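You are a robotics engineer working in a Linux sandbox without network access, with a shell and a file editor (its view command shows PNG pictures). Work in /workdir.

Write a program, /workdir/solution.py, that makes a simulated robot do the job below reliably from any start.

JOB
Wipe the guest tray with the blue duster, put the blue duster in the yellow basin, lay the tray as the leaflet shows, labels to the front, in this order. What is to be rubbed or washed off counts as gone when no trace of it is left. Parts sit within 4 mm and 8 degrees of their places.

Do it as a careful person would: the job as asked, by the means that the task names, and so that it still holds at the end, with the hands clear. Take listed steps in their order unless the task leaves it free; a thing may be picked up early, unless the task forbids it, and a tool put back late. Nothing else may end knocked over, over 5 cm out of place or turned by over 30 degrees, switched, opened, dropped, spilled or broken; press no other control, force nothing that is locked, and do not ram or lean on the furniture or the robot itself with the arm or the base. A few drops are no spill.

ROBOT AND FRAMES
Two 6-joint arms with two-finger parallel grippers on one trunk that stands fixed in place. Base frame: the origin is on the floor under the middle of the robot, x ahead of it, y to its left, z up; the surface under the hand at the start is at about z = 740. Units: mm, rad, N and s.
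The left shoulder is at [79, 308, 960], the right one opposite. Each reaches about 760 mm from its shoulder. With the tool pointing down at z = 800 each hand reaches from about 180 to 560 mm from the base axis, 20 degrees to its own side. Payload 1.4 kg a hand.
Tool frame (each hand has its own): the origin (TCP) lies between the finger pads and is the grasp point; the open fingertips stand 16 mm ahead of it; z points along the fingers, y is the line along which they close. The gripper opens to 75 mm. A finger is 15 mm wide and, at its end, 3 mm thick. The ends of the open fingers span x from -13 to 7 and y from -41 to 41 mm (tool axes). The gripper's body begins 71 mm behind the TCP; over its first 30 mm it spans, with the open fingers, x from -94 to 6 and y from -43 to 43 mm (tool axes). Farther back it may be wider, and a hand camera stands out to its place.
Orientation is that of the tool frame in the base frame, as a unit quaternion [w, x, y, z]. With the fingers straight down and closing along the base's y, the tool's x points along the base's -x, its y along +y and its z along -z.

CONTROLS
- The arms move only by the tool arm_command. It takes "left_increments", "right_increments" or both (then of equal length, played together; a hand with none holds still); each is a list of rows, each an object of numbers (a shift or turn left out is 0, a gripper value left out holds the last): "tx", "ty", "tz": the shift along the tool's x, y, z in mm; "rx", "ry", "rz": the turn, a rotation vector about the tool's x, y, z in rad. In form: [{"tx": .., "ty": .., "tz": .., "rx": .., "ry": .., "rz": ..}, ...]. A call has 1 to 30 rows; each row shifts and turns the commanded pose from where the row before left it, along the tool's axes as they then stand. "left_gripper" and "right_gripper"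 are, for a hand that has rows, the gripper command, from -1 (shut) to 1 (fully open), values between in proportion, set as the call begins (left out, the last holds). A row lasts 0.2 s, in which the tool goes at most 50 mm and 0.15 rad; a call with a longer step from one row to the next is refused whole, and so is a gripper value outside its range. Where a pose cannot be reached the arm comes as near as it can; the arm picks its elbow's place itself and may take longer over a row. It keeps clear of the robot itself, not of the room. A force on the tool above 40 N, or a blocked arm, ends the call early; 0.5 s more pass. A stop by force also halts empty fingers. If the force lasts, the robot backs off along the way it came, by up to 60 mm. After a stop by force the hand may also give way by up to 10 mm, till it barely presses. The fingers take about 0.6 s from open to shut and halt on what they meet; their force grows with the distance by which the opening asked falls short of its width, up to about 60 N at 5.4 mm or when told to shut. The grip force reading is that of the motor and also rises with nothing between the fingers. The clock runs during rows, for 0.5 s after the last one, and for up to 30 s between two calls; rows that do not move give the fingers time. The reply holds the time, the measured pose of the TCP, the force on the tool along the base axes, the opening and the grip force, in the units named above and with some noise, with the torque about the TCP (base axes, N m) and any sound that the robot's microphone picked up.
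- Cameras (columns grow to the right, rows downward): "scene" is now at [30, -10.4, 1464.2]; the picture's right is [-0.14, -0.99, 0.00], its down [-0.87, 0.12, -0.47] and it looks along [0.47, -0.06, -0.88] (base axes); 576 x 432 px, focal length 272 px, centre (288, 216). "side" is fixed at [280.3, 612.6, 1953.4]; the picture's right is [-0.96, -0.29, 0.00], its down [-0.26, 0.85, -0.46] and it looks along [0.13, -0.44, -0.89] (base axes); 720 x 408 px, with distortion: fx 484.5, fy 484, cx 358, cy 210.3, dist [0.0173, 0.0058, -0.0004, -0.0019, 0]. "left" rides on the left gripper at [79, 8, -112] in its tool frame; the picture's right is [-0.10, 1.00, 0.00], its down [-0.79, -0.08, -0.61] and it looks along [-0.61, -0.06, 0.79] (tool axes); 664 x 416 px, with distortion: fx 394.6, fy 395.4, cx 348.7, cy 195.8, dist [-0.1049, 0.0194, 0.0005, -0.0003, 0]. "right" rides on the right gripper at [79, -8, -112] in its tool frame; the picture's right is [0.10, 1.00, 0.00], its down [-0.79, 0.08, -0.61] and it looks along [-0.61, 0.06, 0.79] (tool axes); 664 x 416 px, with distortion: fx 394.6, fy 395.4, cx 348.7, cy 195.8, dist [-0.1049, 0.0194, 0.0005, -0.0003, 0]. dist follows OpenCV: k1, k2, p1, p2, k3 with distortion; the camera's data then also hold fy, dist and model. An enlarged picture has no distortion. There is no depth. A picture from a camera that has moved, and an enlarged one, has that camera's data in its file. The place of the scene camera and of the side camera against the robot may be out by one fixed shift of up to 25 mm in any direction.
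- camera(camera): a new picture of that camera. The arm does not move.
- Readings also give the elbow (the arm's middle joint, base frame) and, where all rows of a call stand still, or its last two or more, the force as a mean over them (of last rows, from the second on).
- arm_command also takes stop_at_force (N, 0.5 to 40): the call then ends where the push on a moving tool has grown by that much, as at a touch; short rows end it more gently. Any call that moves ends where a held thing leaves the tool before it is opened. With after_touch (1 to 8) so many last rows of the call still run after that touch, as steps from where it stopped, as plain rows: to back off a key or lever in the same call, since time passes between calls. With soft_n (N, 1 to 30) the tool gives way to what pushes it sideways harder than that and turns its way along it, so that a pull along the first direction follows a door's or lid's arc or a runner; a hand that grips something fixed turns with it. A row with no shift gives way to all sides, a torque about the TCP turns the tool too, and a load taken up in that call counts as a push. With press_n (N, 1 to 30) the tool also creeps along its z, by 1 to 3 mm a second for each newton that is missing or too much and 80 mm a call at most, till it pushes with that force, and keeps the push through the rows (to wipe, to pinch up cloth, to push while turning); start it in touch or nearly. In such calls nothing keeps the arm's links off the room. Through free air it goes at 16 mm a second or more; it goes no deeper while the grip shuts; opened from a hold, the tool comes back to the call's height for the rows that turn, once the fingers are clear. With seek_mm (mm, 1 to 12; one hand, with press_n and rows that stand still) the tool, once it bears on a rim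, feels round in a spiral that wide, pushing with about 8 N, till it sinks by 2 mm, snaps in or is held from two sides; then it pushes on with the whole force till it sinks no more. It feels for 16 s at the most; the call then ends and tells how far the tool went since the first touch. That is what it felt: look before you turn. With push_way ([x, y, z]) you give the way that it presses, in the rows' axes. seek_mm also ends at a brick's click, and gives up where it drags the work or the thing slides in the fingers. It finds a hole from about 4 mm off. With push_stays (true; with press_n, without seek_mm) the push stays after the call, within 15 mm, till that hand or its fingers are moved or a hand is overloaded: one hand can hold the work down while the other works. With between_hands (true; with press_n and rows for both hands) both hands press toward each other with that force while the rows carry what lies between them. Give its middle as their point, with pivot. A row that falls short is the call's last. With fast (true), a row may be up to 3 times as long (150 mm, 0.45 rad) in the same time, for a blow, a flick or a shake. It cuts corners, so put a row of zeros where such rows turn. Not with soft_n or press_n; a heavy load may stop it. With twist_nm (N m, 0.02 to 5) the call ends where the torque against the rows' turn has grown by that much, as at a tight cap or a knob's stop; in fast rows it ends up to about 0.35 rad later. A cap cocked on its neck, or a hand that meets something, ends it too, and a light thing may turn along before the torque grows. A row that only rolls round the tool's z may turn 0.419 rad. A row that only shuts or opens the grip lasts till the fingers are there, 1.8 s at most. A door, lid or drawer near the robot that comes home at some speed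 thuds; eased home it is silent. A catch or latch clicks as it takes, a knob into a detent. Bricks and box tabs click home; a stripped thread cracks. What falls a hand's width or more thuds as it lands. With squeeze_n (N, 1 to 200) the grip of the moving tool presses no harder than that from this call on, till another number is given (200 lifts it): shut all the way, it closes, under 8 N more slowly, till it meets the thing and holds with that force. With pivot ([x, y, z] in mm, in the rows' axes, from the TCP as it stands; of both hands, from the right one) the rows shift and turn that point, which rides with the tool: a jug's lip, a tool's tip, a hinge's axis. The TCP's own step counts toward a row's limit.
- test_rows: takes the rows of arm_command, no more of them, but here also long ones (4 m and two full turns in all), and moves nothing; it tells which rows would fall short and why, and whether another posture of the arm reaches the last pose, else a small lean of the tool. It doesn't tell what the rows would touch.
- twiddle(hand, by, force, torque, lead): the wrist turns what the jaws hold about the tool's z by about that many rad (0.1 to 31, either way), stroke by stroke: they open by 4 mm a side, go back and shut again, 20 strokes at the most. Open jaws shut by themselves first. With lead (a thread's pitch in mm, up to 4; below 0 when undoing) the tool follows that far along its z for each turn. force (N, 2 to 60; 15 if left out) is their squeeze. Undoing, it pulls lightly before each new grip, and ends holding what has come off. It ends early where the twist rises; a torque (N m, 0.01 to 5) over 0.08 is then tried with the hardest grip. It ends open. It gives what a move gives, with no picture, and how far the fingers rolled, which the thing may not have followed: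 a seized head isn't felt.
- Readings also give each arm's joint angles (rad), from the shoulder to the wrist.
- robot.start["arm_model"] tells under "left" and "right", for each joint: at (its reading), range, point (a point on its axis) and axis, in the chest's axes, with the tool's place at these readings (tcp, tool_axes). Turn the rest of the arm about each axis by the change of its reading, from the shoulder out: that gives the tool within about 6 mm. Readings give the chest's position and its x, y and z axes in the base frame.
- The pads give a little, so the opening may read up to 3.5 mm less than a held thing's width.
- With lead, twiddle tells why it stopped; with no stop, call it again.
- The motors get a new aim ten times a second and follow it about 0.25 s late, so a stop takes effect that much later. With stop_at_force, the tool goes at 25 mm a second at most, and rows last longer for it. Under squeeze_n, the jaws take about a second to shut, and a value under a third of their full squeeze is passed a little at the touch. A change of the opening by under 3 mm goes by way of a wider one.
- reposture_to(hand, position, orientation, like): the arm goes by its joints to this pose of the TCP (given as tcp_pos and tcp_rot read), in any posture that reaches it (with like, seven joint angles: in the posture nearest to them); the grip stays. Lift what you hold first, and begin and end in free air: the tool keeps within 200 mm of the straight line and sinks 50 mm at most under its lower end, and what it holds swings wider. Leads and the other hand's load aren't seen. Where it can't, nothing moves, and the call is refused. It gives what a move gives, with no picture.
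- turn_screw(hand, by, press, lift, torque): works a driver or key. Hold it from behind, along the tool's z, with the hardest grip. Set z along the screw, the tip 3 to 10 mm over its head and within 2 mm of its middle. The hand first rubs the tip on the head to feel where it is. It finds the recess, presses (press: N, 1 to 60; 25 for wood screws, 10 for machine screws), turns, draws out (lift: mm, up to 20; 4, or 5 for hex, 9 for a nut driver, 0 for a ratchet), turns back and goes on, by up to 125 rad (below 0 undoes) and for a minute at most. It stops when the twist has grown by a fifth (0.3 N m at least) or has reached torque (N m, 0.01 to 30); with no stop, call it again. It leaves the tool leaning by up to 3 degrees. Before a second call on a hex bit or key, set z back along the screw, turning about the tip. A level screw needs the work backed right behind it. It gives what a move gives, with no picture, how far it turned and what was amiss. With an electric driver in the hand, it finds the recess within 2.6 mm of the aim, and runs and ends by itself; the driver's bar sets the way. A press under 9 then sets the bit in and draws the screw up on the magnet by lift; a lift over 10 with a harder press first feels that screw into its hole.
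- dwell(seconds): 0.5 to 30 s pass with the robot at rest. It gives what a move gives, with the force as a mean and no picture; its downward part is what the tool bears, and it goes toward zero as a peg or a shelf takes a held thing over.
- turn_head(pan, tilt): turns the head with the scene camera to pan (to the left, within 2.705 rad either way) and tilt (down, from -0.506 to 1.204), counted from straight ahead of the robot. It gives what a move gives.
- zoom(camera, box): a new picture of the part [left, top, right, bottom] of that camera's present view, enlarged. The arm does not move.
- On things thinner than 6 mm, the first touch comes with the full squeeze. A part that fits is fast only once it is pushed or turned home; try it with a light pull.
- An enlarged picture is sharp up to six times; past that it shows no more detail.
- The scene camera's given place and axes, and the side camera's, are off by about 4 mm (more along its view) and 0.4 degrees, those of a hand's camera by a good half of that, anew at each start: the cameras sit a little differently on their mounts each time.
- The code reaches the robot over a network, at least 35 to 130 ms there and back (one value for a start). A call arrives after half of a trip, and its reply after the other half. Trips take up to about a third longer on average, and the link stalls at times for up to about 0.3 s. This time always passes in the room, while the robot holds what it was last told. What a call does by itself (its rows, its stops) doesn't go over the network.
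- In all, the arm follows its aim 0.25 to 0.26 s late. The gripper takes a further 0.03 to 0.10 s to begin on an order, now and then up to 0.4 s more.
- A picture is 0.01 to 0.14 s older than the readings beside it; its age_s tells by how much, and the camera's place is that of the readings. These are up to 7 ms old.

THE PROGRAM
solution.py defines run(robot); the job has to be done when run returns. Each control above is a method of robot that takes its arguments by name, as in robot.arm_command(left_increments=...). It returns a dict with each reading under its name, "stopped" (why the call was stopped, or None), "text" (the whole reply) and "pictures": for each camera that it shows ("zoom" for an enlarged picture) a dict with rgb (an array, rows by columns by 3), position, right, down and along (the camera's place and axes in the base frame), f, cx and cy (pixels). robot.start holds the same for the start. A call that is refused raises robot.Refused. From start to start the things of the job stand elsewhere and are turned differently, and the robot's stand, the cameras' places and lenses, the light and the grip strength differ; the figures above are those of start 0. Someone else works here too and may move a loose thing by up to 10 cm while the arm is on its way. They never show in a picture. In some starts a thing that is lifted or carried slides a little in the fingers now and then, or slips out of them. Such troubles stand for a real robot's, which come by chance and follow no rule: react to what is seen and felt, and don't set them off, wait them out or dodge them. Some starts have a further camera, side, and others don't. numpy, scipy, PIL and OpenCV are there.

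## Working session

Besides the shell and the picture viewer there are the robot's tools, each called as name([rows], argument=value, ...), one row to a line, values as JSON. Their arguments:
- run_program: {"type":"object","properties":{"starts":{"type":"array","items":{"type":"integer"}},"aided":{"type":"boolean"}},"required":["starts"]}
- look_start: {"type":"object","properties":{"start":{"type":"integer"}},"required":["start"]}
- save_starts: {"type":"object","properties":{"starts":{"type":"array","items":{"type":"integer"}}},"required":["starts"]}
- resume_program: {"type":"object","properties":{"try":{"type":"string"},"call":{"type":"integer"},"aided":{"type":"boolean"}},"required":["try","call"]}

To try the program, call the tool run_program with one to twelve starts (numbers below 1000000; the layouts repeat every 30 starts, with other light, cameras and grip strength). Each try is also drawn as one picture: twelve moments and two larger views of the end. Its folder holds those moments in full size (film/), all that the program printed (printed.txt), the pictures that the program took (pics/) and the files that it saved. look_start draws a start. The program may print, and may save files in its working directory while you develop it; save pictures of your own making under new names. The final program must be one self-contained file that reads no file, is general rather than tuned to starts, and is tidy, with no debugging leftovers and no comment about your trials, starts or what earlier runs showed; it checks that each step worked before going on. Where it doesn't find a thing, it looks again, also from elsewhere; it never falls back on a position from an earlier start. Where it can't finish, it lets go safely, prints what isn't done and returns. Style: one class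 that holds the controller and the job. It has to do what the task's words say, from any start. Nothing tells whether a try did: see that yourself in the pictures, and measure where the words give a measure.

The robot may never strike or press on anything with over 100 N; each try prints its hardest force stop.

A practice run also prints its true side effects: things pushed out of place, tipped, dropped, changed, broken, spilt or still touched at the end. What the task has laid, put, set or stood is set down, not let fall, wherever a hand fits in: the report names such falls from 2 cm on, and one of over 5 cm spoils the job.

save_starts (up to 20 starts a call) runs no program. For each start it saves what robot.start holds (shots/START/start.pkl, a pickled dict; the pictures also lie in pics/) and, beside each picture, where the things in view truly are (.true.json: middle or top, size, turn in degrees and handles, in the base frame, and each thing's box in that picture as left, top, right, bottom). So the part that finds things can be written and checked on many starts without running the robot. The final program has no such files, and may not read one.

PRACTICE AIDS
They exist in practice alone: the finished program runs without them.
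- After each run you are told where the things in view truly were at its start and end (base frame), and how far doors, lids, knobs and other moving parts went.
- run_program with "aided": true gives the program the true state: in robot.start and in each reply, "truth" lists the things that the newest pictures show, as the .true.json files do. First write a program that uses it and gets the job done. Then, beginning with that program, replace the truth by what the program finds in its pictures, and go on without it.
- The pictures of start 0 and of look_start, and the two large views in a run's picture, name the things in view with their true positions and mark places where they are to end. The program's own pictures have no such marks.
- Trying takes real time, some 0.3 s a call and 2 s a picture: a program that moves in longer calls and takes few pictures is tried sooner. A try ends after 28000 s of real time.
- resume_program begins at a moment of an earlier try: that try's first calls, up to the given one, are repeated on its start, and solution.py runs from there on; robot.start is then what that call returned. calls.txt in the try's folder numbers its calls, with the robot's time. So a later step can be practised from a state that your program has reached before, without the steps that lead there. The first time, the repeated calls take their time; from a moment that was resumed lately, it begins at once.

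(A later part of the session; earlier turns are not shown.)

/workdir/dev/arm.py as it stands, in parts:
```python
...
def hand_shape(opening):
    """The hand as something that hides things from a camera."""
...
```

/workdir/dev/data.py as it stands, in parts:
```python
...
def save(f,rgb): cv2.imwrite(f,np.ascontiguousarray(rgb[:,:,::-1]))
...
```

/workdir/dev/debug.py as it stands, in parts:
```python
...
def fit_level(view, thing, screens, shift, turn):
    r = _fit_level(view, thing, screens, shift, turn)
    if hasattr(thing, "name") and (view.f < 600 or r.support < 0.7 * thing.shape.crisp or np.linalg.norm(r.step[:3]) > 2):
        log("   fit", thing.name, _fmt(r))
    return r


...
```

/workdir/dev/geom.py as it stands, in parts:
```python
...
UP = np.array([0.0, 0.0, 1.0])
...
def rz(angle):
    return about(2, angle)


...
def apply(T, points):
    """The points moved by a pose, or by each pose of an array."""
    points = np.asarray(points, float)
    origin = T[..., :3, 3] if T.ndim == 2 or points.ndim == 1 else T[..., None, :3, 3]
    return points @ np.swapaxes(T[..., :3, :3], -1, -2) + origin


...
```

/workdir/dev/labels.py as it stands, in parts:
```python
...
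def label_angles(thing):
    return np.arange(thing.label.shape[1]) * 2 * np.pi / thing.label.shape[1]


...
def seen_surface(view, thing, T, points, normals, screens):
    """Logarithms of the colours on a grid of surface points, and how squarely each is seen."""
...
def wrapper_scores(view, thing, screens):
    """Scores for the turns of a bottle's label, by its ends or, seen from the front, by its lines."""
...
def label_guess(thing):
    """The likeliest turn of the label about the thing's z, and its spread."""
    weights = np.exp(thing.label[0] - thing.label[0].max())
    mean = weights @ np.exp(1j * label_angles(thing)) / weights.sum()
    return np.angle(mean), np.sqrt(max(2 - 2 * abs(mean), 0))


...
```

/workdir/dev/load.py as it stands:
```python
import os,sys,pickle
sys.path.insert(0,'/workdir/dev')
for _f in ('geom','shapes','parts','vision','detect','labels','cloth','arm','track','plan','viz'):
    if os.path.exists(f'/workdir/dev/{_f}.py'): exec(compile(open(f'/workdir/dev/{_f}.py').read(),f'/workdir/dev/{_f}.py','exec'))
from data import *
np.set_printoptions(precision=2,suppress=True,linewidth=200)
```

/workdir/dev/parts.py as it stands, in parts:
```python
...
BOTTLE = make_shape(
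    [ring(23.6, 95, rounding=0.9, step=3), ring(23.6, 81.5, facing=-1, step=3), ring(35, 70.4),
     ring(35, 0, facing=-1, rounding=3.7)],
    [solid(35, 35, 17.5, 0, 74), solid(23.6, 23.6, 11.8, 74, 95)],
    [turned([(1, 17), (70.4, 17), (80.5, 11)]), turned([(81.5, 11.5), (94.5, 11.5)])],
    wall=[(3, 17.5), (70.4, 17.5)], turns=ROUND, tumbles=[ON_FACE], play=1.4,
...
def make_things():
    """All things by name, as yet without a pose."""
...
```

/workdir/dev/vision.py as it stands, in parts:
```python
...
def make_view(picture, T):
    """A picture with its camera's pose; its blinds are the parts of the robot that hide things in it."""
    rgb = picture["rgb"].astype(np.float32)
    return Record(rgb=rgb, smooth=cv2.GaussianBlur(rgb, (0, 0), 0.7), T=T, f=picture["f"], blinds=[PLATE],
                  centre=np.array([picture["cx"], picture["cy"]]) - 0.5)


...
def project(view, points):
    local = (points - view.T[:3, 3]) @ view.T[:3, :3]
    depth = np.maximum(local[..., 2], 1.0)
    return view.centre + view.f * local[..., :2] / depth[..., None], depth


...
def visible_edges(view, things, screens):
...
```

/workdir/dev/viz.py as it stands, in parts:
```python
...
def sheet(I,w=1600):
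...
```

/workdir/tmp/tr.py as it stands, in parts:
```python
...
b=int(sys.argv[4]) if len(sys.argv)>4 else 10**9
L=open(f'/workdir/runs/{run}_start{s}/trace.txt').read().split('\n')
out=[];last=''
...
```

```bash
cd /workdir; for s in 3 10 7; do echo "=== $s"; python3 tmp/tr.py 019 $s | sed 's/ op[0-9/]*//g'; done
```

```text
=== 3
S 
10 CARTON RACK: T[aside L c6.2 w40 tilt7] P[aside] NOT[-333.2 18.4 -4 ] 47.6v008 
40 CARTON RACK: T[lay L c1.1 w40 tilt0] P[lay] OK[-0.1 -0.2 -0 ] 0.2v015 
89 BOTTLE STAND: T[lay L c1.3 w52 tilt0] P[lay] OK[-0.4 -0.5 -0 ] 0.1v021 
124 SOAP DISH: T[aside L c12.2 w4 tilt53] P[aside] NOT[-227.1 -36.9 -4 ] 28.3v025 
148 SOAP DISH: T[lay L c1.9 w58 tilt5] P[lay] OK[-0.1 -0.4 -0 ] 0.5v032 
192 BACK COASTER: T[lay R c1.9 w60 tilt0] P[lay] OK[0.2 0 0 ] 0.0v040 
230 FRONT COASTER: T[lay R c1.9 w60 tilt0] P[lay] OK[-0 -0.5 0 ] 0.0v046 S 
266 VANITY KIT: T[lay L c0.1 w22 tilt5] P[lay] E OK[0.8 0.1 0 ] 0.1v055 
334 SHOWER CAP: T[lay L c0.3 w22 tilt15] P[lay] ex E OK[ 0.4 -1 0 ] 0.5v070 
470 DENTAL KIT: T[lay L c0.0 w22 tilt5] P[lay] E OK[1 1.9 0 ] 0.3v079 S 
559 CONDITIONER: T[lay L c7.7 w35 tilt60] F(conditionerv082) sxv082 Txv082 
572 CONDITIONER: S T[lay L c7.7 w35 tilt60] F(conditionerv085) sxv085 Txv085 
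593 CONDITIONER: S V T[lay L c8.1 w35 tilt60] F(conditionerv089) sxv089 Txv089 
622 CONDITIONER: S V V T[lay L c8.3 w35 tilt65] F(conditionerv094) sxv094 Txv094 
657 CONDITIONER: S V V T[lay L c8.3 w35 tilt65] F(conditionerv099) sxv099 Txv099 
692 CONDITIONER: S 
702 CONDITIONER: S 
710 CONDITIONER: S 
718 CONDITIONER: S 
726 SHOWER GEL: T[lay L c0.0 w35 tilt0] P[lay] E OK[-0.9 -0.9 0 ] 0.1v109 
774 SHAMPOO: T[lay L c1.1 w35 tilt25] P[lay] E OK[-0 0.6 0 ] 0.1v118 
857 BODY LOTION: T[lay L c0.0 w35 tilt0] P[lay] E OK[ 1 -1.2 0 ] 0.8v124 S 
915 SOAP: T[lay L c4.0 w58 tilt35] Txv126 NOT[ 20.8 266.5 -8 ] 75.5v126 
924 SOAP: S T[lay L c4.0 w58 tilt35] Txv128 NOT[ 20.8 266.5 -8 ] 75.5v128 
942 SOAP: S T[lay L c4.0 w58 tilt35] P[lay] NOT[-1.4 -6.2 -0 ] 0.1v136 
1005 SOAP: T[lay L c6.6 w38 tilt0] P[lay] ixv139 S F(soap dishv140) LYINGv140 P[aside] 
1055 BACK GLASS: T[lay R c0.1 w53 tilt10] P[lay] E OK[-1.1 0.4 0 ] 0.0v149 
1109 FRONT GLASS: T[lay R c0.9 w53 tilt25] P[lay] E OK[ 1.7 -1.2 0 ] 0.0v155 S 
1161 SOAP DISH: T[draw L c4.3 w4 tilt29] F(soap dishv157) sxv157 Txv157 
1170 SOAP DISH: S LYINGv158 T[aside L c3.9 w58 tilt0] P[aside] F(soapv162) sxv162 NOT[-632.8 429.3 25 ] 46.5v162 
1210 SOAP DISH: T[aside R c7.8 w59 tilt45] P[aside] NOT[-632.8 429.3 25 ] 46.5v166 
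1239 SOAP DISH: T[aside R c4.3 w59 tilt5] P[aside] NOT[-632.8 429.3 25 ] 46.5v170 
1263 SOAP DISH: T[aside R c4.2 w59 tilt0] P[aside] NOT[-632.8 429.3 25 ] 46.5v174 
1286 SOAP DISH: T[aside R c4.2 w59 tilt0] P[aside] NOT[-632.8 429.3 25 ] 46.5v178 
1309 SOAP DISH: T[aside R c4.2 w59 tilt0] P[aside] NOT[-632.8 429.3 25 ] 46.5v182 
1332 SHOWER GEL: V OK[-1.5 -1.7 -0 ] 2.1v183 S 
1350 SHOWER GEL: V OK[-0.8 -2.3 -0 ] 1.8v185 
1359 SHAMPOO: T[lay L c0.0 w35 tilt0] P[lay] E OK[ 1.3 -0.4 0 ] 0.5v194 
1440 BODY LOTION: V V T[lay L c0.0 w35 tilt0] P[lay] E NOT[1.5 0.5 0 ] 7.0v205 
1531 BODY LOTION: V OK[ 1.3 0.7 -0 ] 0.9v206 S S 
1558 SHOWER GEL: V V OK[-1.3 -1.2 -0 ] 0.5v210 
1574 BODY LOTION: T[lay L c0.0 w35 tilt0] P[lay] E NOT[1.3 0.4 0 ] 10.8v219 
1655 BODY LOTION: V T[lay L c0.0 w35 tilt0] P[lay] E OK[1.7 0.2 0 ] 7.5v229 
1744 BACK COVER: T[lay R c0.7 w59 tilt0] P[lay] E F(back coverv235) sxv235 
1792 BACK COVER: S OK[1.6 2.3 0 ] 0.0v236 
1804 FRONT COVER: T[lay R c1.3 w59 tilt20] P[lay] ex ex E F(front coverv254) sxv254 
1943 FRONT COVER: S OK[-0.1 2.5 0 ] 0.0v255 S 
1966 SHOWER GEL: V OK[-0.2 -1 -0 ] 2.0v257 
1975 SHAMPOO: S V OK[1.4 1.2 0 ] 1.4v259 S S S
=== 10
S 
10 CARTON RACK: T[lay L c1.1 w40 tilt0] P[lay] OK[-0.8 -1 -0 ] 0.3v011 
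67 BOTTLE STAND: T[lay L c3.1 w52 tilt5] F(bottle standv013) sxv013 Txv013 
79 BOTTLE STAND: S T[lay L c1.6 w52 tilt10] P[lay] OK[-0.1 0.2 0 ] 0.0v019 
115 SOAP DISH: T[lay L c2.3 w58 tilt15] P[lay] NOT[-3.4 1.4 -0 ] 0.3v025 
154 SOAP DISH: T[lay L c3.2 w58 tilt0] P[lay] OK[-0.6 -0.4 -0 ] 0.0v032 
199 BACK COASTER: T[lay R c1.9 w60 tilt0] P[lay] OK[ 0.8 -0.3 0 ] 0.0v041 
240 FRONT COASTER: T[lay R c8.4 w60 tilt55] P[lay] ixv044 S P[lay] ixv047 S P[lay] ixv050 S P[aside] NOT[284.3 94 -4 ] 0.3v053 
311 FRONT COASTER: T[lay R c1.9 w60 tilt0] P[lay] OK[-0.4 -0.7 -0 ] 0.0v058 S 
343 VANITY KIT: T[lay L c1.7 w45 tilt25] P[lay] ex ex ex ex ex P[lay] E OK[ 0.1 -0.3 0 ] 0.3v093 
654 SHOWER CAP: T[lay L c0.1 w22 tilt10] Txv094 NOT[-254 -122.3 -9 ] 28.8v094 
662 SHOWER CAP: S T[lay L c0.1 w22 tilt10] P[lay] ex ex E OK[0.6 0.5 0 ] 0.1v116 
859 DENTAL KIT: T[lay L c0.3 w22 tilt15] P[lay] ex ex E OK[-0.2 -0.1 0 ] 0.1v137 S 
1052 CONDITIONER: T[lay L c0.0 w35 tilt0] P[lay] E OK[ 0.1 -1.5 0 ] 0.2v147 
1135 SHOWER GEL: V T[lay L c0.0 w35 tilt0] P[lay] E NOT[-0.8 -2.7 0 ] 8.6v157 
1224 SHOWER GEL: V OK[-1 -2.3 0 ] 5.1v158 
1232 SHAMPOO: V T[lay L c0.0 w35 tilt0] P[lay] E OK[ 0.5 -0.8 0 ] 0.4v164 
1281 BODY LOTION: T[lay L c0.0 w35 tilt0] P[lay] E OK[1.6 0.3 0 ] 0.2v173 S 
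1369 SHOWER GEL: V T[lay L c0.1 w35 tilt10] P[lay] E OK[ 0.3 -0.4 0 ] 0.1v180 S 
1424 CONDITIONER: V OK[0.2 0.7 0 ] 4.4v182 
1432 SHOWER GEL: V OK[-1.1 -0.1 0 ] 1.9v183 S 
1444 CONDITIONER: T[lay L c0.1 w35 tilt10] P[lay] E OK[-0.7 -1.3 0 ] 0.0v192 
1511 SHAMPOO: T[lay L c0.0 w35 tilt0] Txv194 NOT[-1.1 0.7 0 ] 44.7v194 
1523 SHAMPOO: V T[lay L c0.0 w35 tilt0] Txv196 NOT[-1 0.7 0 ] 26.9v196 
1539 SHAMPOO: V T[lay L c0.0 w35 tilt0] Txv199 NOT[-0.8 0.7 0 ] 45.6v199 
1557 SHAMPOO: V T[lay L c0.0 w35 tilt0] Txv201 NOT[-1 0.8 0 ] 29.5v201 
1573 SHAMPOO: V T[lay L c0.0 w35 tilt0] Txv204 NOT[-0.8 0.8 0 ] 45.6v204 
1591 SHAMPOO: V T[lay L c0.0 w35 tilt0] Txv206 NOT[-0.9 0.8 0 ] 28.7v206 
1607 SHAMPOO: V T[lay L c0.0 w35 tilt0] Txv208 NOT[-0.9 0.6 0 ] 26.3v208 
1621 SHAMPOO: V T[lay L c0.0 w35 tilt0] Txv211 NOT[-0.7 0.8 0 ] 44.6v211 S 
1642 CONDITIONER: T[lay L c0.1 w35 tilt5] P[lay] ixv215 P[lay] E OK[ 0.5 -0.8 0 ] 0.2v222 
1733 SHOWER GEL: V OK[-0.2 0.7 0 ] 2.0v223 
1741 SOAP: T[lay L c2.7 w58 tilt15] P[lay] OK[-0.4 0.4 0 ] 0.2v229 
1784 BACK GLASS: T[lay R c0.5 w53 tilt20] P[lay] E OK[ 1.9 -2.7 0 ] 0.0v235 
1828 FRONT GLASS: T[lay R c5.2 w53 tilt55] F(front glassv236) sxv236 Txv236 
1837 FRONT GLASS: S T[lay R c5.2 w53 tilt55] Txv238 NOT[265.7 415 -8 ] 0.3v238 
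1852 FRONT GLASS: T[lay R c6.0 w53 tilt60] F(front glassv239) sxv239 Txv239 
1861 FRONT GLASS: S V T[lay R c5.7 w53 tilt55] F(front glassv242) sxv242 Txv242 
1884 FRONT GLASS: S V F(front glassv244) sxv244 LYINGv247 T[aside R c5.0 w59 tilt30] Txv248 NOT[259.1 389.5 18.3] 5.3v248 
1924 FRONT GLASS: S T[aside R c4.9 w59 tilt30] P[aside] NOT[259.1 389.5 18.3] 5.3v253 
1957 FRONT GLASS: T[aside R c4.1 w59 tilt0] Txv254 NOT[259.1 389.5 18.3] 5.3v254 
1964 FRONT GLASS: S T[aside R c4.1 w59 tilt0] P[aside] NOT[259.1 389.5 18.3] 5.3v259 
1995 FRONT GLASS: T[aside R c4.1 w59 tilt0] P[aside] NOT[259.1 389.5 18.3] 5.3v263 S 
2025 CONDITIONER: T[lay L c0.8 w24 tilt10] Txv266 NOT[ 0.4 -0.4 0 ] 8.5v266 
2038 CONDITIONER: V T[lay L c0.1 w35 tilt5] Txv268 OK[ 0.4 -0.3 0 ] 6.8v268 
2052 SHOWER GEL: S V OK[-0.5 0.7 -0 ] 2.8v270 
2069 BODY LOTION: V OK[ 2 1.7 -0 ] 2.1v271 S 
2083 BACK COVER: T[lay R c0.6 w59 tilt0] P[lay] E F(back coverv281) sxv281 
2156 BACK COVER: S OK[0.7 0.8 0 ] 0.0v282 S 
2169 BODY LOTION: V OK[ 2.1 1.6 -0 ] 2.7v284 S 
2184 CONDITIONER: V T[lay L c0.1 w35 tilt5] P[lay] E OK[ 0.8 -0.7 0 ] 0.0v293 S S
=== 7
S 
9 CARTON RACK: T[lay L c1.5 w40 tilt10] P[lay] OK[ 1.8 1.7 -0 ] 0.3v011 
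65 BOTTLE STAND: T[lay L c1.3 w52 tilt0] P[lay] OK[ 0.4 0.7 -0 ] 0.1v016 
93 SOAP DISH: T[lay L c3.5 w4 tilt20] Txv018 NOT[-346.2 306.3 -4 ] 44.2v018 
111 SOAP DISH: S T[lay L c3.6 w58 tilt25] F(soap dishv020) sxv020 Txv020 
124 SOAP DISH: S T[lay L c3.6 w58 tilt25] Txv022 NOT[-338.1 281.1 -4 ] 44.3v022 
136 SOAP DISH: T[lay L c2.8 w58 tilt20] Txv024 NOT[-333.9 300.1 -4 ] 44.9v024 
147 SOAP DISH: T[lay L c3.4 w58 tilt20] Txv025 NOT[-336.8 317.8 -4 ] 43.3v025 
155 SOAP DISH: T[lay L c4.0 w4 tilt25] Txv026 NOT[-345.4 307.5 -4 ] 44.1v026 
162 SOAP DISH: T[lay L c3.5 w4 tilt20] P[lay] OK[ 0.8 -2 -0 ] 1.3v032 
196 BACK COASTER: T[lay R c2.2 w60 tilt5] P[lay] OK[-1 -0.1 0 ] 0.0v040 
231 FRONT COASTER: T[lay R c7.0 w6 tilt40] P[lay] OK[-0.1 1.5 -0 ] 0.0v047 S 
276 VANITY KIT: T[aside R c4.1 w22 tilt20] P[aside] NOT[374.3 19.8 -9 ] 0.2v052 
305 VANITY KIT: T[lay R c0.3 w22 tilt15] P[lay] ex E OK[-2.3 0.9 0 ] 0.1v067 
445 SHOWER CAP: T[aside L c3.9 w22 tilt20] P[aside] NOT[ 30.3 -159.5 -5 ] 135.3v071 
474 SHOWER CAP: T[lay R c0.5 w22 tilt15] P[lay] ex ex ex ex ex P[lay] ex ex ex ex ex P[lay] ex ex ex ex ex P[aside] NOT[320 7.8 -9 ] 179.7v156 
1285 SHOWER CAP: T[lay R c0.1 w22 tilt10] P[lay] ex ex E OK[-1.2 0.6 0 ] 0.4v172 
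1431 DENTAL KIT: T[lay L c0.2 w22 tilt15] P[lay] E OK[-0.3 1.3 0 ] 0.1v181 S 
1520 CONDITIONER: V T[lay L c0.0 w35 tilt0] P[lay] ixv190 P[lay] ixv193 P[aside] NOT[-274.2 -83.4 -9 ] 144.8v195 
1626 CONDITIONER: V T[lay L c0.0 w35 tilt0] P[lay] ixv203 P[lay] ixv206 P[aside] NOT[-274.5 -79.3 -9 ] 145.2v208 
1733 CONDITIONER: V T[lay L c0.0 w35 tilt0] P[lay] ixv217 P[lay] ixv220 P[aside] <<-477.  -10. -617.] F [1.4, -0.5, -0.3] gap 30.0  heard: thud>> <<ng left the tool; the commanded pose is now the measured one>> F(conditionerv220) 
1840 CONDITIONER: S LYINGv221 T[lay L c7.1 w35 tilt25] P[lay] <<ng left the tool; the commanded pose is now the measured one>> F(conditionerv223) 
1866 CONDITIONER: S LYINGv225 V V T[aside L c3.0 w35 tilt0] P[aside] NOT[-128.8 123.9 7.9] 6.4v231 
1918 CONDITIONER: V V T[aside L c5.9 w38 tilt25] P[aside] NOT[-128.8 122.3 7.9] 10.9v237 
1960 CONDITIONER: T[aside L c5.2 w58 tilt0] P[aside] NOT[-128.8 122.3 7.9] 10.9v241 
1988 CONDITIONER: T[aside L c5.2 w58 tilt0] P[aside] NOT[-128.8 122.3 7.9] 10.9v245 
2015 CONDITIONER: T[aside L c5.2 w58 tilt0] P[aside] NOT[-128.8 122.3 7.9] 10.9v249 
2043 SHOWER GEL: T[lay R c0.0 w35 tilt0] P[lay] E OK[ 0.4 -0.7 0 ] 0.2v255 
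2097 SHAMPOO: T[lay L c0.0 w35 tilt0] P[lay] E OK[1.4 1 0 ] 0.2v264 
2181 BODY LOTION: T[lay L c0.1 w35 tilt10] P[lay] E OK[-0.8 -0.2 -0 ] 0.1v273 S 
2269 SOAP: T[lay L c2.3 w58 tilt10] P[lay] OK[0.2 1 0 ] 0.1v279 
2308 BACK GLASS: T[lay R c0.4 w53 tilt20] P[lay] E OK[2 2.5 0 ] 0.0v288 
2376 FRONT GLASS: T[lay R c0.3 w53 tilt15] P[lay] E OK[2.3 0.2 0 ] 0.0v297 S 
2454 SHOWER GEL: V OK[-0.7 0.6 0 ] 0.1v299 S 
2468 BACK COVER: T[lay R c3.9 w59 tilt30] P[lay] E F(back coverv309) sxv309 
2545 BACK COVER: S OK[0.8 1.6 0 ] 0.0v310 
2553 FRONT COVER: T[lay R c2.3 w59 tilt25] P[lay] ixv313 S P[lay] E F(front coverv321) sxv321 
2641 FRONT COVER: S OK[1.2 0.3 0 ] 0.0v322 S 
2656 SHOWER GEL: V OK[-1.1 0.5 0 ] 1.2v324 
2665 SHAMPOO: V OK[0.4 1.8 0 ] 2.1v325 S
```

```bash
cd /workdir; sed -n 474,600p runs/019_start7/trace.txt | cut -c1-160 | grep -v "label\|^  #.*right_i=[1] "; cat tmp/sh.py dev/data.py dev/viz.py
```

```text
lay( shower cap )
take( shower cap <lay right cost 0.5 w22 op46/42 tilt15 to [488. -61. 749.]> )
  #301 409.0 arm left_in=30 tcp [ 129.  496. 1013.] lag [1127.  399. -188. -203.  -16.  -35.] F [0.0, -0.3, 0.2] gap 41.4 
  #302 411.7 arm left_in=10 tcp [-155.  512.  952.] lag [ -2.  32. -27.  -8.  -5. -10.] F [0.3, -0.7, -0.3] gap 41.4 
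  #303 418.3 arm right_i=30 tcp [323. -95. 883.] lag [ 55.  32. -33.  -7. -10.  -5.] F [-0.7, -1.5, -0.1] gap 41.5 
  look v072_right_shower_cap <sup 0.62 n793 [-1.2 -1.4 -0.5] [-2.  2. -2.]> front coaster:0.30 
   fit shower cap <sup 0.91 n73 [ 0.5  1.  -0. ] [ 0. -0. -3.]>
  #306 421.5 arm right_g=0.23 right_i=7 tcp [323. -87. 841.] lag [ -2.  26. -12.   2.  11.   1.] F [-0.1, -0.4, 0.4] gap 46.5 
  look v073_right_shower_cap <sup 0.64 n496 [-1.3 -0.5  0.6] [5. 2. 4.]> front coaster:0.32 
   fit shower cap <sup 0.91 n42 [-0.5  0.3 -0. ] [-0.  0.  5.]>
  #308 423.2 arm right_i=4 tcp [320. -84. 808.] lag [  6.  23. -11.   2.   3.   1.] F [-0.2, -0.5, 0.3] gap 46.5 
 settle -> 0
  #309 426.0 arm squeeze=15.0 right_g=-1.0 right_i=2 tcp [318. -85. 804.] lag [  3.  14. -15.   7.   1.   1.] F [-0.5, 0.2, -0.1] gap 21.8 
 take -> True
put( <lay right cost 0.4 w22 op22/42 tilt15 to [488. -61. 749.]> )
  #310 432.7 arm right_i=30 tcp [483. -58. 899.] lag [  -0.   49.   95. -138.   -8.    9.] F [-0.2, -0.1, 0.3] gap 21.8 
  #311 433.7 arm right_i=2 tcp [484. -58. 862.] lag [ 0. 17. -1. -4. -8.  9.] F [-0.6, 0.4, 0.0] gap 21.8 
  look v074_right_shower_cap <sup 0.71 n479 [ 0.9  0.3 -1.2] [ 5.  1. -4.]> front coaster:0.34 
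 fit_grip -> [<sup 0.91 n42 [-0.3  0.  -0.6] [ 4.  5. -5.]> <sup 0.92 n42 [-0.3 -0.2 -1.3] [ 7.  4. -9.]>]
   fit carton rack <sup 0.87 n45 [ 0.3  1.2 -0. ] [-0.  0.  3.]>
  #313 435.2 arm right_i=3 tcp [484. -56. 842.] lag [  1.  12. -10. -15. -10.  -2.] F [0.4, 0.7, -0.1] gap 21.8 
  #314 436.3 arm right_i=2 tcp [485. -55. 843.] lag [  0. -19. -11.  -8.   1.  -5.] F [-0.2, -0.2, -0.6] gap 21.8 
 settle -> 4
  look v075_right_shower_cap <sup 0.70 n433 [0.6 0.2 1. ] [ 1. -2. -1.]> front coaster:0.31 
 fit_grip -> [<sup 0.89 n39 [-0.4  0.2 -0.3] [3. 0. 0.]> <sup 0.90 n40 [-0.2 -0.2 -1.3] [ 4.  1. -6.]>]
   fit carton rack <sup 0.82 n42 [ 0.  -0.1 -0. ] [ 0.  0. -1.]>
  #318 439.3 arm right_i=2 tcp [486. -54. 844.] lag [  1. -21. -11.   1.   1.  10.] F [-0.5, -0.2, -1.1] gap 21.8 
  #319 440.4 arm right_i=2 tcp [488. -52. 846.] lag [ 1. -4. -2. -1.  1. -5.] F [-0.9, -0.1, 0.1] gap 21.8 
  #320 441.4 arm right_i=2 tcp [488. -52. 849.] lag [ 2. -3.  0. -1.  1.  9.] F [-1.5, 0.2, 0.4] gap 21.8 
  #321 442.4 arm right_i=2 tcp [487. -52. 848.] lag [  2.  20. -13.   0.   1.  -7.] F [-0.6, -0.3, 0.1] gap 21.8 
 settle -> 4
  look v076_right_shower_cap <sup 0.69 n456 [-0.4 -0.3 -0.8] [-1.  2. -1.]> front coaster:0.31 
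 fit_grip -> [<sup 0.90 n42 [-0.3  0.  -0.6] [ 3.  6. -3.]> <sup 0.91 n41 [-0.3 -0.1 -1.2] [ 5.  6. -4.]>]
   fit carton rack <sup 0.82 n38 [-0.2  0.  -0. ] [ 0. -0.  1.]>
  #323 443.7 arm right_i=2 tcp [487. -52. 847.] lag [  2.  18. -12.  -0.   1.  -8.] F [-1.3, -0.9, -0.1] gap 21.8 
  #324 444.7 arm right_i=2 tcp [487. -52. 846.] lag [ 2. 16. -9.  4.  1.  8.] F [-1.0, 0.3, -0.5] gap 21.8 
 settle -> 4
  look v077_right_shower_cap <sup 0.69 n451 [0.7 0.1 0.4] [ 1. -1. -1.]> front coaster:0.31 
 fit_grip -> [<sup 0.89 n40 [-0.3  0.  -0.6] [ 4.  4. -4.]> <sup 0.90 n40 [-0.3 -0.2 -1.4] [ 6.  4. -4.]>]
   fit carton rack <sup 0.81 n38 [ 0.2  0.  -0. ] [ 0.  0. -0.]>
  #330 449.5 arm right_i=2 tcp [487. -52. 846.] lag [  2.  -0. -12.  -0.   1.  11.] F [0.6, -0.1, -1.1] gap 21.8 
  #331 450.5 arm right_i=2 tcp [487. -53. 846.] lag [  3.   1. -13.   7.   0.  13.] F [0.5, -0.2, -0.5] gap 21.8 
 settle -> 4
  look v078_right_shower_cap <sup 0.70 n450 [-0.1 -0.3  0.2] [-0. -0.  1.]> front coaster:0.31 
 fit_grip -> [<sup 0.90 n40 [-0.3  0.1 -0.6] [ 6.  5. -5.]> <sup 0.92 n42 [-0.3 -0.1 -1.3] [ 7.  5. -7.]>]
   fit carton rack <sup 0.85 n39 [-0.3 -0.  -0. ] [ 0. -0.  1.]>
  #333 451.8 arm right_i=2 tcp [487. -52. 847.] lag [  2.  -1. -11.  -1.   1.  -3.] F [0.2, 0.6, -0.5] gap 21.8 
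  #334 452.9 arm right_i=2 tcp [488. -52. 847.] lag [  2.   1. -13.  10.   1.  11.] F [0.3, 0.2, -0.1] gap 21.8 
  #336 454.8 arm right_i=2 tcp [487. -53. 847.] lag [  1.  -1. -10.  -0.   1.  -2.] F [-0.7, -0.3, 0.0] gap 21.8 
 settle -> 4
  look v079_right_shower_cap <sup 0.69 n454 [ 0.2 -0.2 -0.2] [1. 1. 0.]> front coaster:0.30 
 fit_grip -> [<sup 0.90 n42 [-0.3  0.1 -0.6] [ 5.  6. -4.]> <sup 0.92 n42 [-0.3 -0.1 -1.4] [ 8.  5. -5.]>]
   fit carton rack <sup 0.83 n38 [ 0.1  0.  -0. ] [ 0.  0. -0.]>
  #340 457.8 arm right_i=2 tcp [488. -53. 847.] lag [  2.   1. -11.   9.   1.  10.] F [-0.4, -0.1, 0.0] gap 21.8 
  #341 458.8 arm right_i=2 tcp [487. -54. 846.] lag [  4.  17. -12.   0.   1.  -1.] F [-1.8, -0.8, 0.6] gap 21.8 
 settle -> 4
  #342 460.1 arm right_i=3 tcp [486. -54. 839.] lag [  2.  27. -15.   4.   1.   3.] F [-0.4, -0.1, 2.2] gap 21.8 
  #343 461.8 arm right_i=5 tcp [485. -52. 839.] lag [  9.  -3.  16. -33.  22.  13.] F [0.8, -0.1, 2.4] gap 21.8 
 enter -> False
  #344 462.8 arm right_i=2 tcp [488. -52. 851.] lag [  4. -22.  -9.   9.   2.   4.] F [-0.3, -0.7, -1.2] gap 21.8 
  look v080_right_shower_cap <sup 0.72 n447 [0.  0.6 0.7] [3. 0. 0.]> front coaster:0.32 
 fit_grip -> [<sup 0.90 n40 [-0.3  0.1 -0.5] [ 3.  6. -4.]> <sup 0.92 n41 [-0.3 -0.  -1.2] [ 5.  6. -3.]>]
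   fit carton rack <sup 0.82 n40 [ 0.4  0.3 -0. ] [-0.  0.  4.]>
  #346 464.1 arm right_i=2 tcp [487. -54. 846.] lag [  4.  17. -10.  -3.   8.  -2.] F [-3.2, -0.1, -0.8] gap 21.8 
  #347 465.1 arm right_i=2 tcp [488. -53. 848.] lag [ 2.  2. -9. -1. -9. 10.] F [0.3, 0.2, -0.2] gap 21.8 
  #348 466.2 arm right_i=2 tcp [488. -52. 847.] lag [ 0. 13. -2. -5. -1. -4.] F [-1.1, 0.3, 0.0] gap 21.8 
  #349 467.2 arm right_i=2 tcp [488. -52. 850.] lag [ 2.  2. -2.  0.  0. 12.] F [0.9, 0.8, -0.4] gap 21.8 
 settle -> 4
  look v081_right_shower_cap <sup 0.70 n456 [-0.2 -0.2 -0.6] [-1.  1. -0.]> front coaster:0.31 
 fit_grip -> [<sup 0.91 n42 [-0.3  0.1 -0.6] [ 3.  6. -4.]> <sup 0.92 n41 [-0.3 -0.1 -1.2] [ 5.  6. -4.]>]
   fit carton rack <sup 0.80 n38 [-0.  0. -0.] [0. 0. 0.]>
  #351 468.7 arm right_i=2 tcp [488. -53. 847.] lag [ 4. 16. -8. -4.  0. -3.] F [-0.3, -0.1, -0.1] gap 21.8 
  #352 469.8 arm right_i=2 tcp [490. -52. 851.] lag [ 2.  1.  2. -8.  0. -2.] F [0.5, 0.1, -0.2] gap 21.8 
  #353 470.8 arm right_i=2 tcp [489. -53. 847.] lag [ 3. 14. -3.  1.  1.  9.] F [-0.9, -0.3, 0.6] gap 21.8 
  #354 471.8 arm right_i=2 tcp [489. -53. 848.] lag [  2.   2. -12.  -1.   0.  -1.] F [0.3, 0.3, 0.0] gap 21.8 
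 settle -> 4
  look v082_right_shower_cap <sup 0.69 n457 [ 0.1 -0.  -0.3] [-0. -0. -1.]> front coaster:0.29 
 fit_grip -> [<sup 0.91 n40 [-0.3  0.1 -0.5] [ 4.  5. -5.]> <sup 0.92 n42 [-0.3 -0.1 -1.2] [ 6.  5. -6.]>]
   fit carton rack <sup 0.79 n39 [ 0.1  0.1 -0. ] [ 0.  0. -1.]>
  #356 473.1 arm right_i=2 tcp [489. -53. 847.] lag [  2.  19. -12.   6.   0.   8.] F [-2.9, -0.4, -0.1] gap 21.8 
  #357 474.2 arm right_i=2 tcp [489. -52. 846.] lag [  1.  18. -11.  -1.  -1.  -5.] F [0.1, -0.9, 0.7] gap 21.8 
  #358 475.2 arm right_i=2 tcp [488. -52. 846.] lag [  0.   2. -12.   5.   0.   6.] F [0.0, -0.3, 0.0] gap 21.8 
 settle -> 4
  look v083_right_shower_cap <sup 0.70 n455 [ 0.  -0.  -0.2] [ 0.  0. -1.]> front coaster:0.30 
 fit_grip -> [<sup 0.93 n40 [-0.3  0.1 -0.5] [ 3.  6. -4.]> <sup 0.94 n41 [-0.3 -0.1 -1.2] [ 5.  6. -5.]>]
   fit carton rack <sup 0.87 n38 [ 0.  0. -0.] [0. 0. 0.]>
  #363 479.3 arm right_i=2 tcp [489. -51. 847.] lag [  0.   2. -12.   7.   0.  -5.] F [1.3, -0.3, -0.2] gap 21.8 
  #364 480.3 arm right_i=2 tcp [490. -52. 848.] lag [ 4.  1. -9.  9.  0. 16.] F [0.2, 0.0, -0.1] gap 21.8 
 settle -> 4
  look v084_right_shower_cap <sup 0.70 n459 [-0.1 -0.1  0.2] [-0. -1.  2.]> front coaster:0.32 
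 fit_grip -> [<sup 0.91 n40 [-0.3  0.1 -0.5] [ 3.  6. -4.]> <sup 0.93 n41 [-0.3 -0.1 -1.2] [ 5.  6. -4.]>]
   fit carton rack <sup 0.89 n38 [-0.3 -0.1 -0. ] [ 0. -0.  2.]>
  #366 481.6 arm right_i=2 tcp [488. -52. 845.] lag [ 1. 14. -7.  3.  0.  7.] F [-1.6, 0.5, 0.5] gap 21.8 
  #367 482.7 arm right_i=2 tcp [488. -52. 846.] lag [  3.   1. -11.  -1.   0.  -2.] F [-0.3, -0.1, 0.3] gap 21.8 
  #369 484.6 arm right_i=2 tcp [489. -53. 846.] lag [ 3.  0. -4.  1.  0. 13.] F [-0.1, -0.4, 0.9] gap 21.8 
 settle -> 4
  look v085_right_shower_cap <sup 0.70 n455 [ 0.1  0.  -0.3] [ 1. -0. -0.]> front coaster:0.31 
 fit_grip -> [<sup 0.88 n40 [-0.3  0.  -0.7] [ 2.  3. -5.]> <sup 0.90 n41 [-0.3 -0.2 -1.4] [ 5.  3. -8.]>]
   fit carton rack <sup 0.88 n39 [ 0.2  0.2 -0. ] [ 0.  0. -0.]>
# usage: sh.py rundir scale pattern...  -> tmp/a.png
from load import *
d=sorted(glob.glob('/workdir/runs/'+sys.argv[1]+'*'))[-1]; sc=float(sys.argv[2]); I=[]
for p in sys.argv[3:]:
    for f in sorted(glob.glob(f'{d}/v*{p}*.jpg')):
        im=cv2.imread(f)[:,:,::-1]; im=cv2.resize((255*(im/255)**0.75).astype('u1'),None,fx=sc,fy=sc,interpolation=cv2.INTER_AREA)
        cv2.putText(im,os.path.basename(f)[:-4],(4,14),0,0.5,(255,0,0),1,cv2.LINE_AA); I.append(im)
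save('/workdir/tmp/a.png',sheet(I))
import glob,json,cv2,pickle,numpy as np
def loadpic(f):
    p=json.load(open(f[:-4]+'.json'))
    for k in('position','right','down','along'): p[k]=np.array(p[k])
    p['rgb']=cv2.imread(f)[:,:,::-1].copy(); return p
def mosaic(s):
    d=sorted(glob.glob(f'/workdir/runs/*_start{s}/mosaic.png'))[-1]
    m=pickle.load(open(d[:-3]+'pkl','rb'))['mosaic']; m['rgb']=cv2.imread(d)[:,:,::-1].copy(); return m
def truth(s):
    T={}
    for c in ['scene','side','left','right']:
        try:
            for t in json.load(open(f'/workdir/shots/{s}/pics/000_{c}.true.json'))['things']: T[t['name']]=t
        except FileNotFoundError: pass
    return T
def save(f,rgb): cv2.imwrite(f,np.ascontiguousarray(rgb[:,:,::-1]))
def loadv(run,pat):
    from load import make_view,make_things
    d=sorted(glob.glob('/workdir/runs/'+run+'*'))[-1]; f=sorted(glob.glob(f'{d}/v*{pat}*.jpg'))[0]
    m=pickle.load(open(f[:-3]+'pkl','rb')); c=m['centre']+0.5
    v=make_view(dict(rgb=cv2.imread(f)[:,:,::-1],f=m['f'],cx=c[0],cy=c[1]),m['T']); W=make_things()
    for n,T in m['things'].items():
        if n in W: W[n].T=T
    return v,W,m
def draw(view,things,screens=None,s=2,crop=None,gamma=0.7,col=(255,0,0)):
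    im=(255*(view.rgb/255)**gamma).astype('u1'); e=visible_edges(view,things,things if screens is None else screens)
    x0=y0=0
    if crop:
        x0,y0=np.maximum(e.pixels.min(0)-crop,0).astype(int); x1,y1=(e.pixels.max(0)+crop).astype(int); im=im[y0:y1,x0:x1]
    im=cv2.resize(im,None,fx=s,fy=s,interpolation=cv2.INTER_CUBIC)
    for u in e.pixels:
        c=((u-[x0,y0]+0.5)*s-0.5)*16; cv2.circle(im,(int(c[0]),int(c[1])),16,col,-1,cv2.LINE_AA,4)
    return im
def sheet(I,w=1600):
    R=[];row=[]
    for i in I:
        if row and sum(x.shape[1] for x in row)+i.shape[1]>w: R.append(row);row=[]
        row.append(i)
    R.append(row); O=[]
    W=max(sum(x.shape[1] for x in r) for r in R)
    for r in R:
        h=max(x.shape[0] for x in r); o=np.zeros((h,W,3),'u1'); x0=0
        for x in r: o[:x.shape[0],x0:x0+x.shape[1]]=x; x0+=x.shape[1]
        O.append(o)
    return np.vstack(O)
```

```bash
cd /workdir; cat > tmp/ov.py <<'E'
# usage: ov.py run scale pat...  overlay model on saved views
from load import *
run=sys.argv[1]; s=float(sys.argv[2]); I=[]
for p in sys.argv[3:]:
    r=run
    if ':' in p: r,p=run+'_start'+p.split(':')[0],p.split(':')[1]
    d=f'/workdir/runs/{r}'; f=sorted(glob.glob(f'{d}/v*{p}*.jpg'))[0]
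    m=pickle.load(open(f[:-3]+'pkl','rb')); c=m['centre']+0.5
    v=make_view(dict(rgb=cv2.imread(f)[:,:,::-1],f=m['f'],cx=c[0],cy=c[1]),m['T']); W=make_things()
    for n,T in m['things'].items(): W[n].T=T
    if m.get('held'): W[m['held']].T=m['tool']@m['grip']
    th=[t for t in W.values() if t.T is not None]
    sc=th+([Record(T=m['tool'],shape=hand_shape(m['gap']))] if 'tool' in m else [])
    im=(255*(v.rgb/255)**0.75).astype('u1'); e=visible_edges(v,th,sc)
    im=cv2.resize(im,None,fx=s,fy=s,interpolation=cv2.INTER_CUBIC if s>1 else cv2.INTER_AREA)
    for u in e.pixels:
        c=((u+0.5)*s-0.5)*16; cv2.circle(im,(int(c[0]),int(c[1])),12,(255,0,0),-1,cv2.LINE_AA,4)
    cv2.putText(im,r[4:]+' '+os.path.basename(f)[:-4],(4,14),0,0.5,(255,0,255),1,cv2.LINE_AA); I.append(im)
save('/workdir/tmp/a.png',sheet(I,1700))
E
./py ../tmp/ov.py 019 1.25 7:079 7:172 10:070 4:116
```

```text
(no output)
```

View /workdir/tmp/a.png

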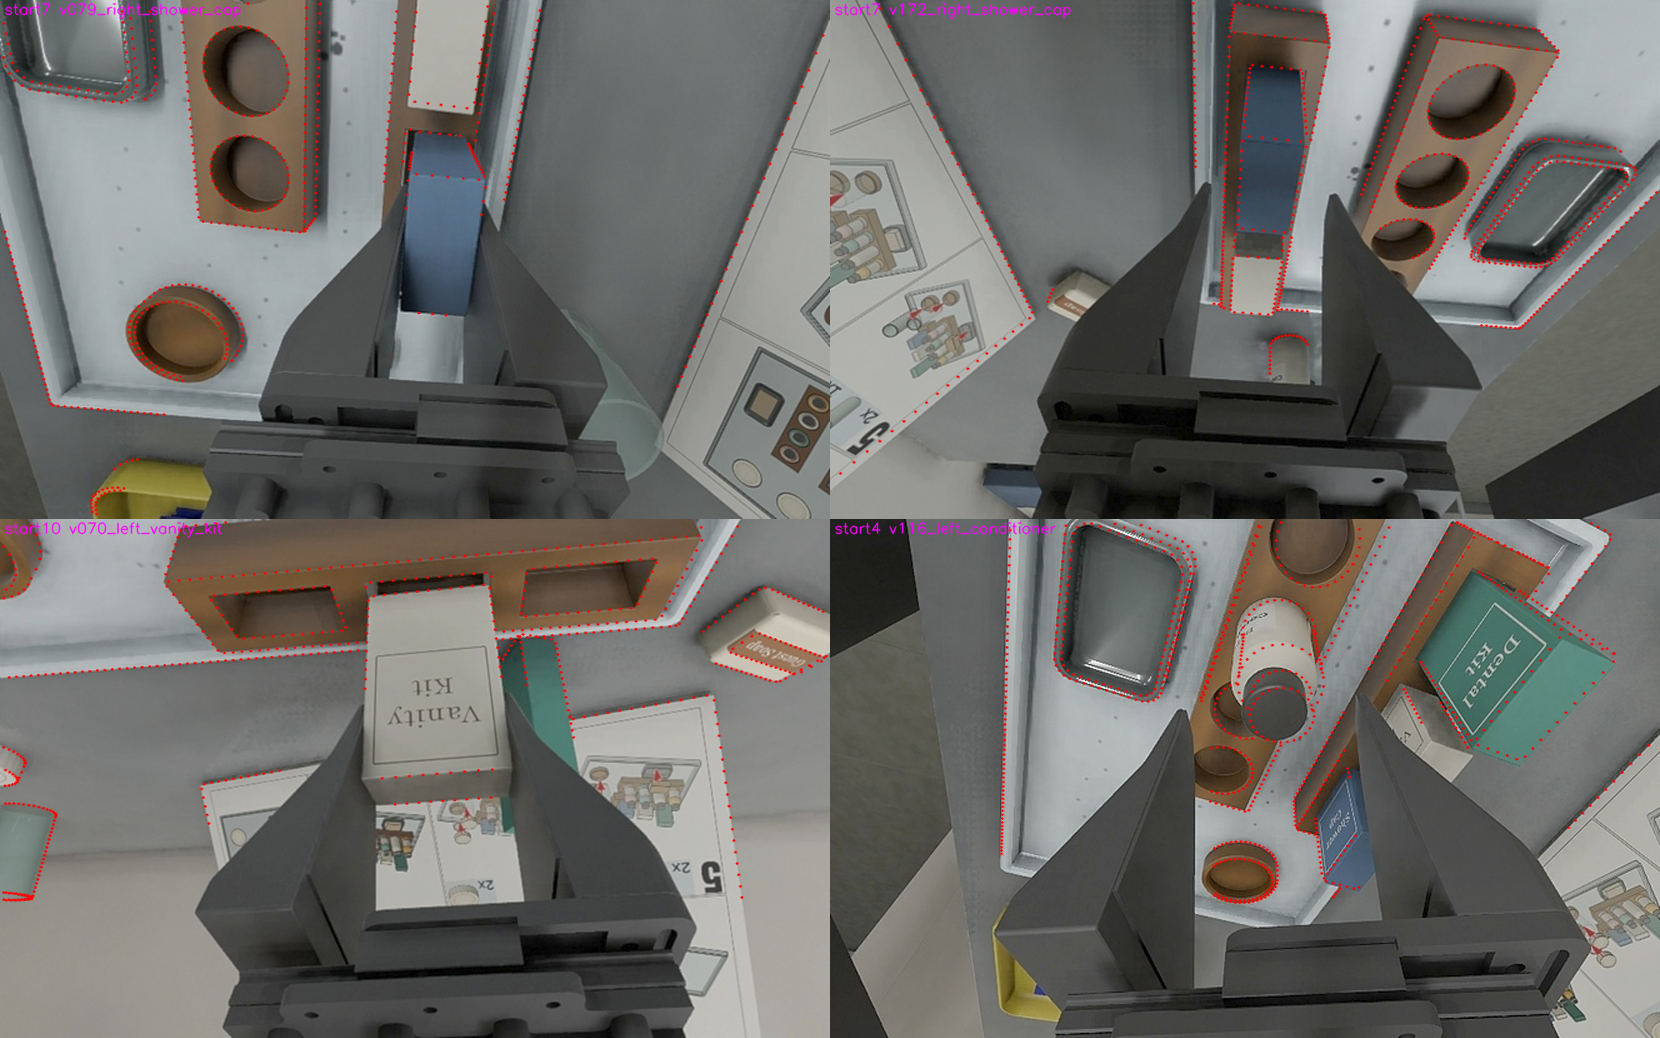

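```bash
cd /workdir; sed -n '679,826p' runs/019_start12/trace.txt | grep "look\|label\|fit sham" | cut -c1-90 | paste -s | sed 's/<[^>]*>//g; s/\s\+/ /g; s/look/\n/g' ; ./py ../tmp/ov.py 019 0.85 12:097 12:098 12:099 12:100 12:103 12:114
```

```text
 
 v097_left_shampoo fit shampoo label shampoo [-90. 2.] 
 v098_left_shampoo fit shampoo label shampoo [-90. 2.] 
 v099_left_shampoo fit shampoo label shampoo [-90. 2.] 
 v100_left_shampoo label shampoo [-91. 2.] 
 v101_left_shampoo label shampoo [-93. 3.] 
 v102_left_shampoo label shampoo [-99. 4.] 
 v103_left_shampoo label shampoo [-110. 12.] 
 v104_left_shampoo label shampoo [-93. 4.] 
 v105_left_shampoo fit shampoo label shampoo [-92. 3.] 
 v106_left_shampoo fit shampoo label shampoo [-90. 2.] 
 v107_left_shampoo fit shampoo label shampoo [-90. 2.] 
 v108_left_shampoo label shampoo [-90. 2.] 
 v109_left_shampoo label shampoo [-92. 3.] 
 v110_left_shampoo label shampoo [-95. 3.] 
 v111_left_shampoo label shampoo [-97. 4.] 
 v112_left_shampoo label shampoo [-98. 6.] 
 v113_left_shampoo label shampoo [-100. 23.] 
 v114_left_shampoo conditioner:0.21 fit shampoo label shampoo [120. 38.]
```

View /workdir/tmp/a.png

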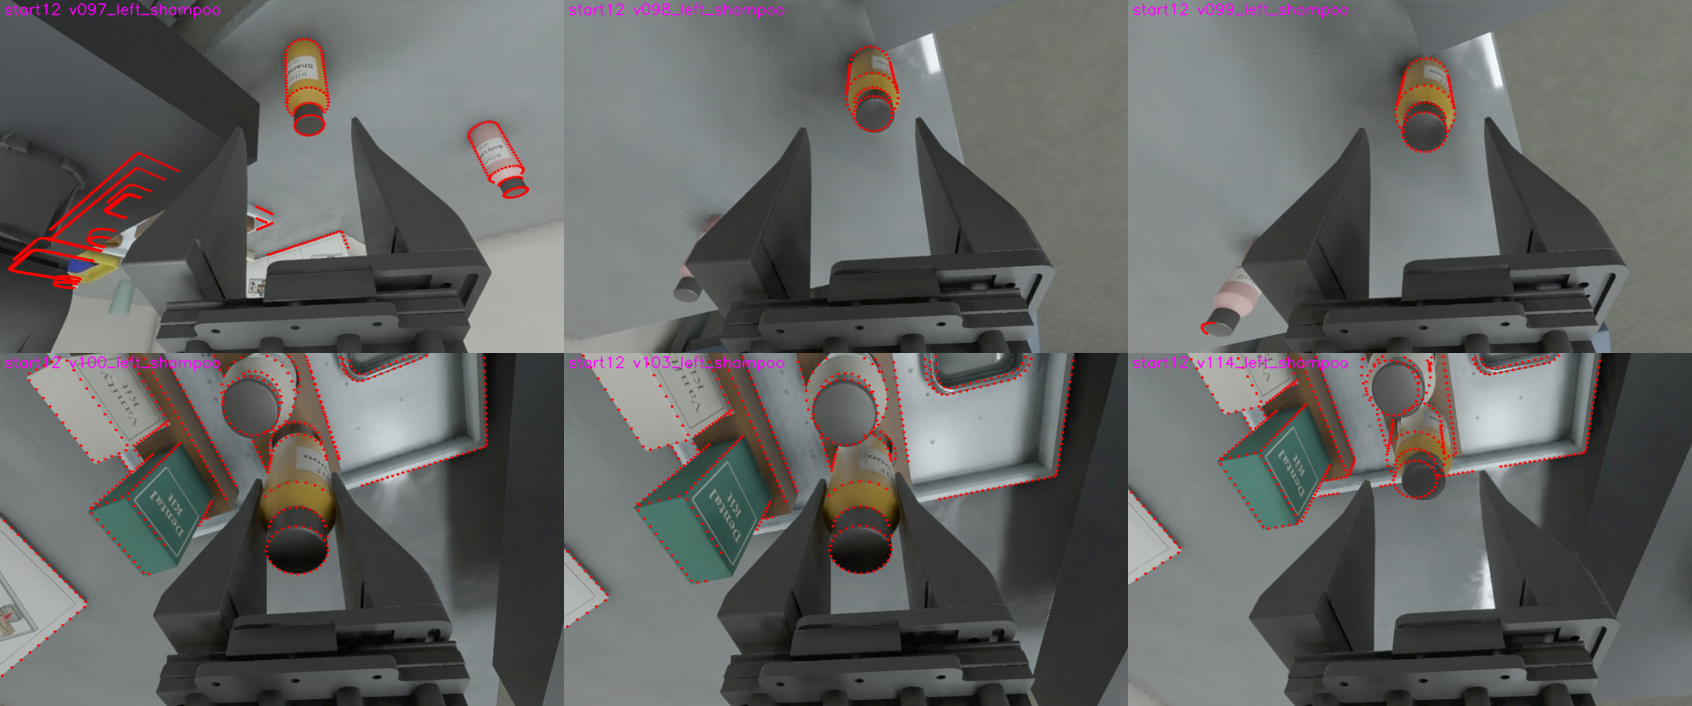

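```bash
cd /workdir; cat > tmp/lab4.py <<'E'
# unwrap bottles in saved views
from load import *
run=sys.argv[1]; I=[]
for p in sys.argv[2:]:
    s,pat,name=p.split(':')
    d=f'/workdir/runs/{run}_start{s}'; f=sorted(glob.glob(f'{d}/v{pat}*.jpg'))[0]
    m=pickle.load(open(f[:-3]+'pkl','rb')); c=m['centre']+0.5
    v=make_view(dict(rgb=cv2.imread(f)[:,:,::-1],f=m['f'],cx=c[0],cy=c[1]),m['T']); W=make_things()
    for n,T in m['things'].items(): W[n].T=T
    if m.get('held'): W[m['held']].T=m['tool']@m['grip']
    th=[t for t in W.values() if t.T is not None]
    sc=th+([Record(T=m['tool'],shape=hand_shape(m['gap']))] if 'tool' in m else [])
    b=[t for t in th if name in t.name and t.shape is BOTTLE][0]
    r=fit_level(v,b,sc,2,0.01); b.T=r.motion@b.T
    px=project(v,apply(b.T,b.shape.skin[:,:3]))[0]; lo=np.maximum(px.min(0)-10,0).astype(int); hi=(px.max(0)+10).astype(int)
    crop=(255*(v.rgb[lo[1]:hi[1],lo[0]:hi[0]]/255)**.75).astype('u1'); k=200/max(crop.shape[:2]); crop=cv2.resize(crop,None,fx=k,fy=k,interpolation=cv2.INTER_CUBIC)
    ang=label_angles(b); h=np.arange(70,10,-1.); n=np.broadcast_to(-rz(ang)[:,:,1],(len(h),len(ang),3))
    logs,fac=seen_surface(v,b,b.T,17.5*n+h[:,None,None]*UP,n,sc)
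    u=((255*((np.exp(logs)-4).clip(0,255)/255)**.75)*(fac>0)[...,None]).astype('u1'); u=cv2.resize(u,None,fx=2,fy=3,interpolation=cv2.INTER_CUBIC)
    sco=wrapper_scores(v,b,sc)[0]; b.label[0]=sco
    for i,x in enumerate(sco): cv2.circle(u,(2*i,int(150-x)),1,(255,0,0),-1)
    cv2.putText(u,f"{p} {np.degrees(label_guess(b)).round()} {r.step[:2].round(1)}",(2,12),0,0.45,(0,255,255),1,cv2.LINE_AA)
    I.append(sheet([crop,u]))
save('/workdir/tmp/a.png',sheet(I,1700))
E
sed -n '1424,1560p' runs/019_start10/trace.txt | grep "look\|label\|overview" | cut -c1-90 | paste -s | sed 's/<[^>]*>//g; s/\s\+/ /g; s/look/\n/g'; sed -n '1232,1281p' runs/019_start10/trace.txt | grep label | tail -1; ./py ../tmp/lab4.py 019 10:174:sham 10:181:sham 10:184:sham 10:193:sham 10:194:sham 10:195:sham 10:196:sham 10:181:cond 10:184:cond 10:174:gel 10:181:gel 10:183:gel 12:243:sham 12:244:sham 12:245:sham
```

```text
 
 v182_left_conditioner shampoo:0.30 label conditioner [68. 2.] 
 v183_left_shower_gel label shower gel [151. 3.] overview v184_scene 
 v185_left_conditioner label conditioner [66. 2.] 
 v186_left_conditioner label conditioner [66. 2.] 
 v187_left_conditioner dental kit:0.3 label conditioner [68. 2.] 
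 v188_left_conditioner shampoo:0.30 label conditioner [68. 2.] 
 v189_left_conditioner shampoo:0.30 label conditioner [68. 3.] 
 v190_left_conditioner shampoo:0.24 label conditioner [68. 3.] 
 v191_left_conditioner shampoo:0.29 label conditioner [68. 4.] 
 v192_left_conditioner label conditioner [68. 4.] 
 v193_left_shampoo label shampoo [114. 8.] 
 v194_left_shampoo label shampoo [92. 8.] 
 v195_left_shampoo dental kit:0.35 label shampoo [129. 4.] 
 v196_left_shampoo label shampoo [109. 12.] 
 v197_left_shampoo label shampoo [127. 4.] 
 v198_left_shampoo label shampoo [111. 10.] 
 v199_left_shampoo label shampoo [91. 6.]
   label shampoo [137.   2.]
```

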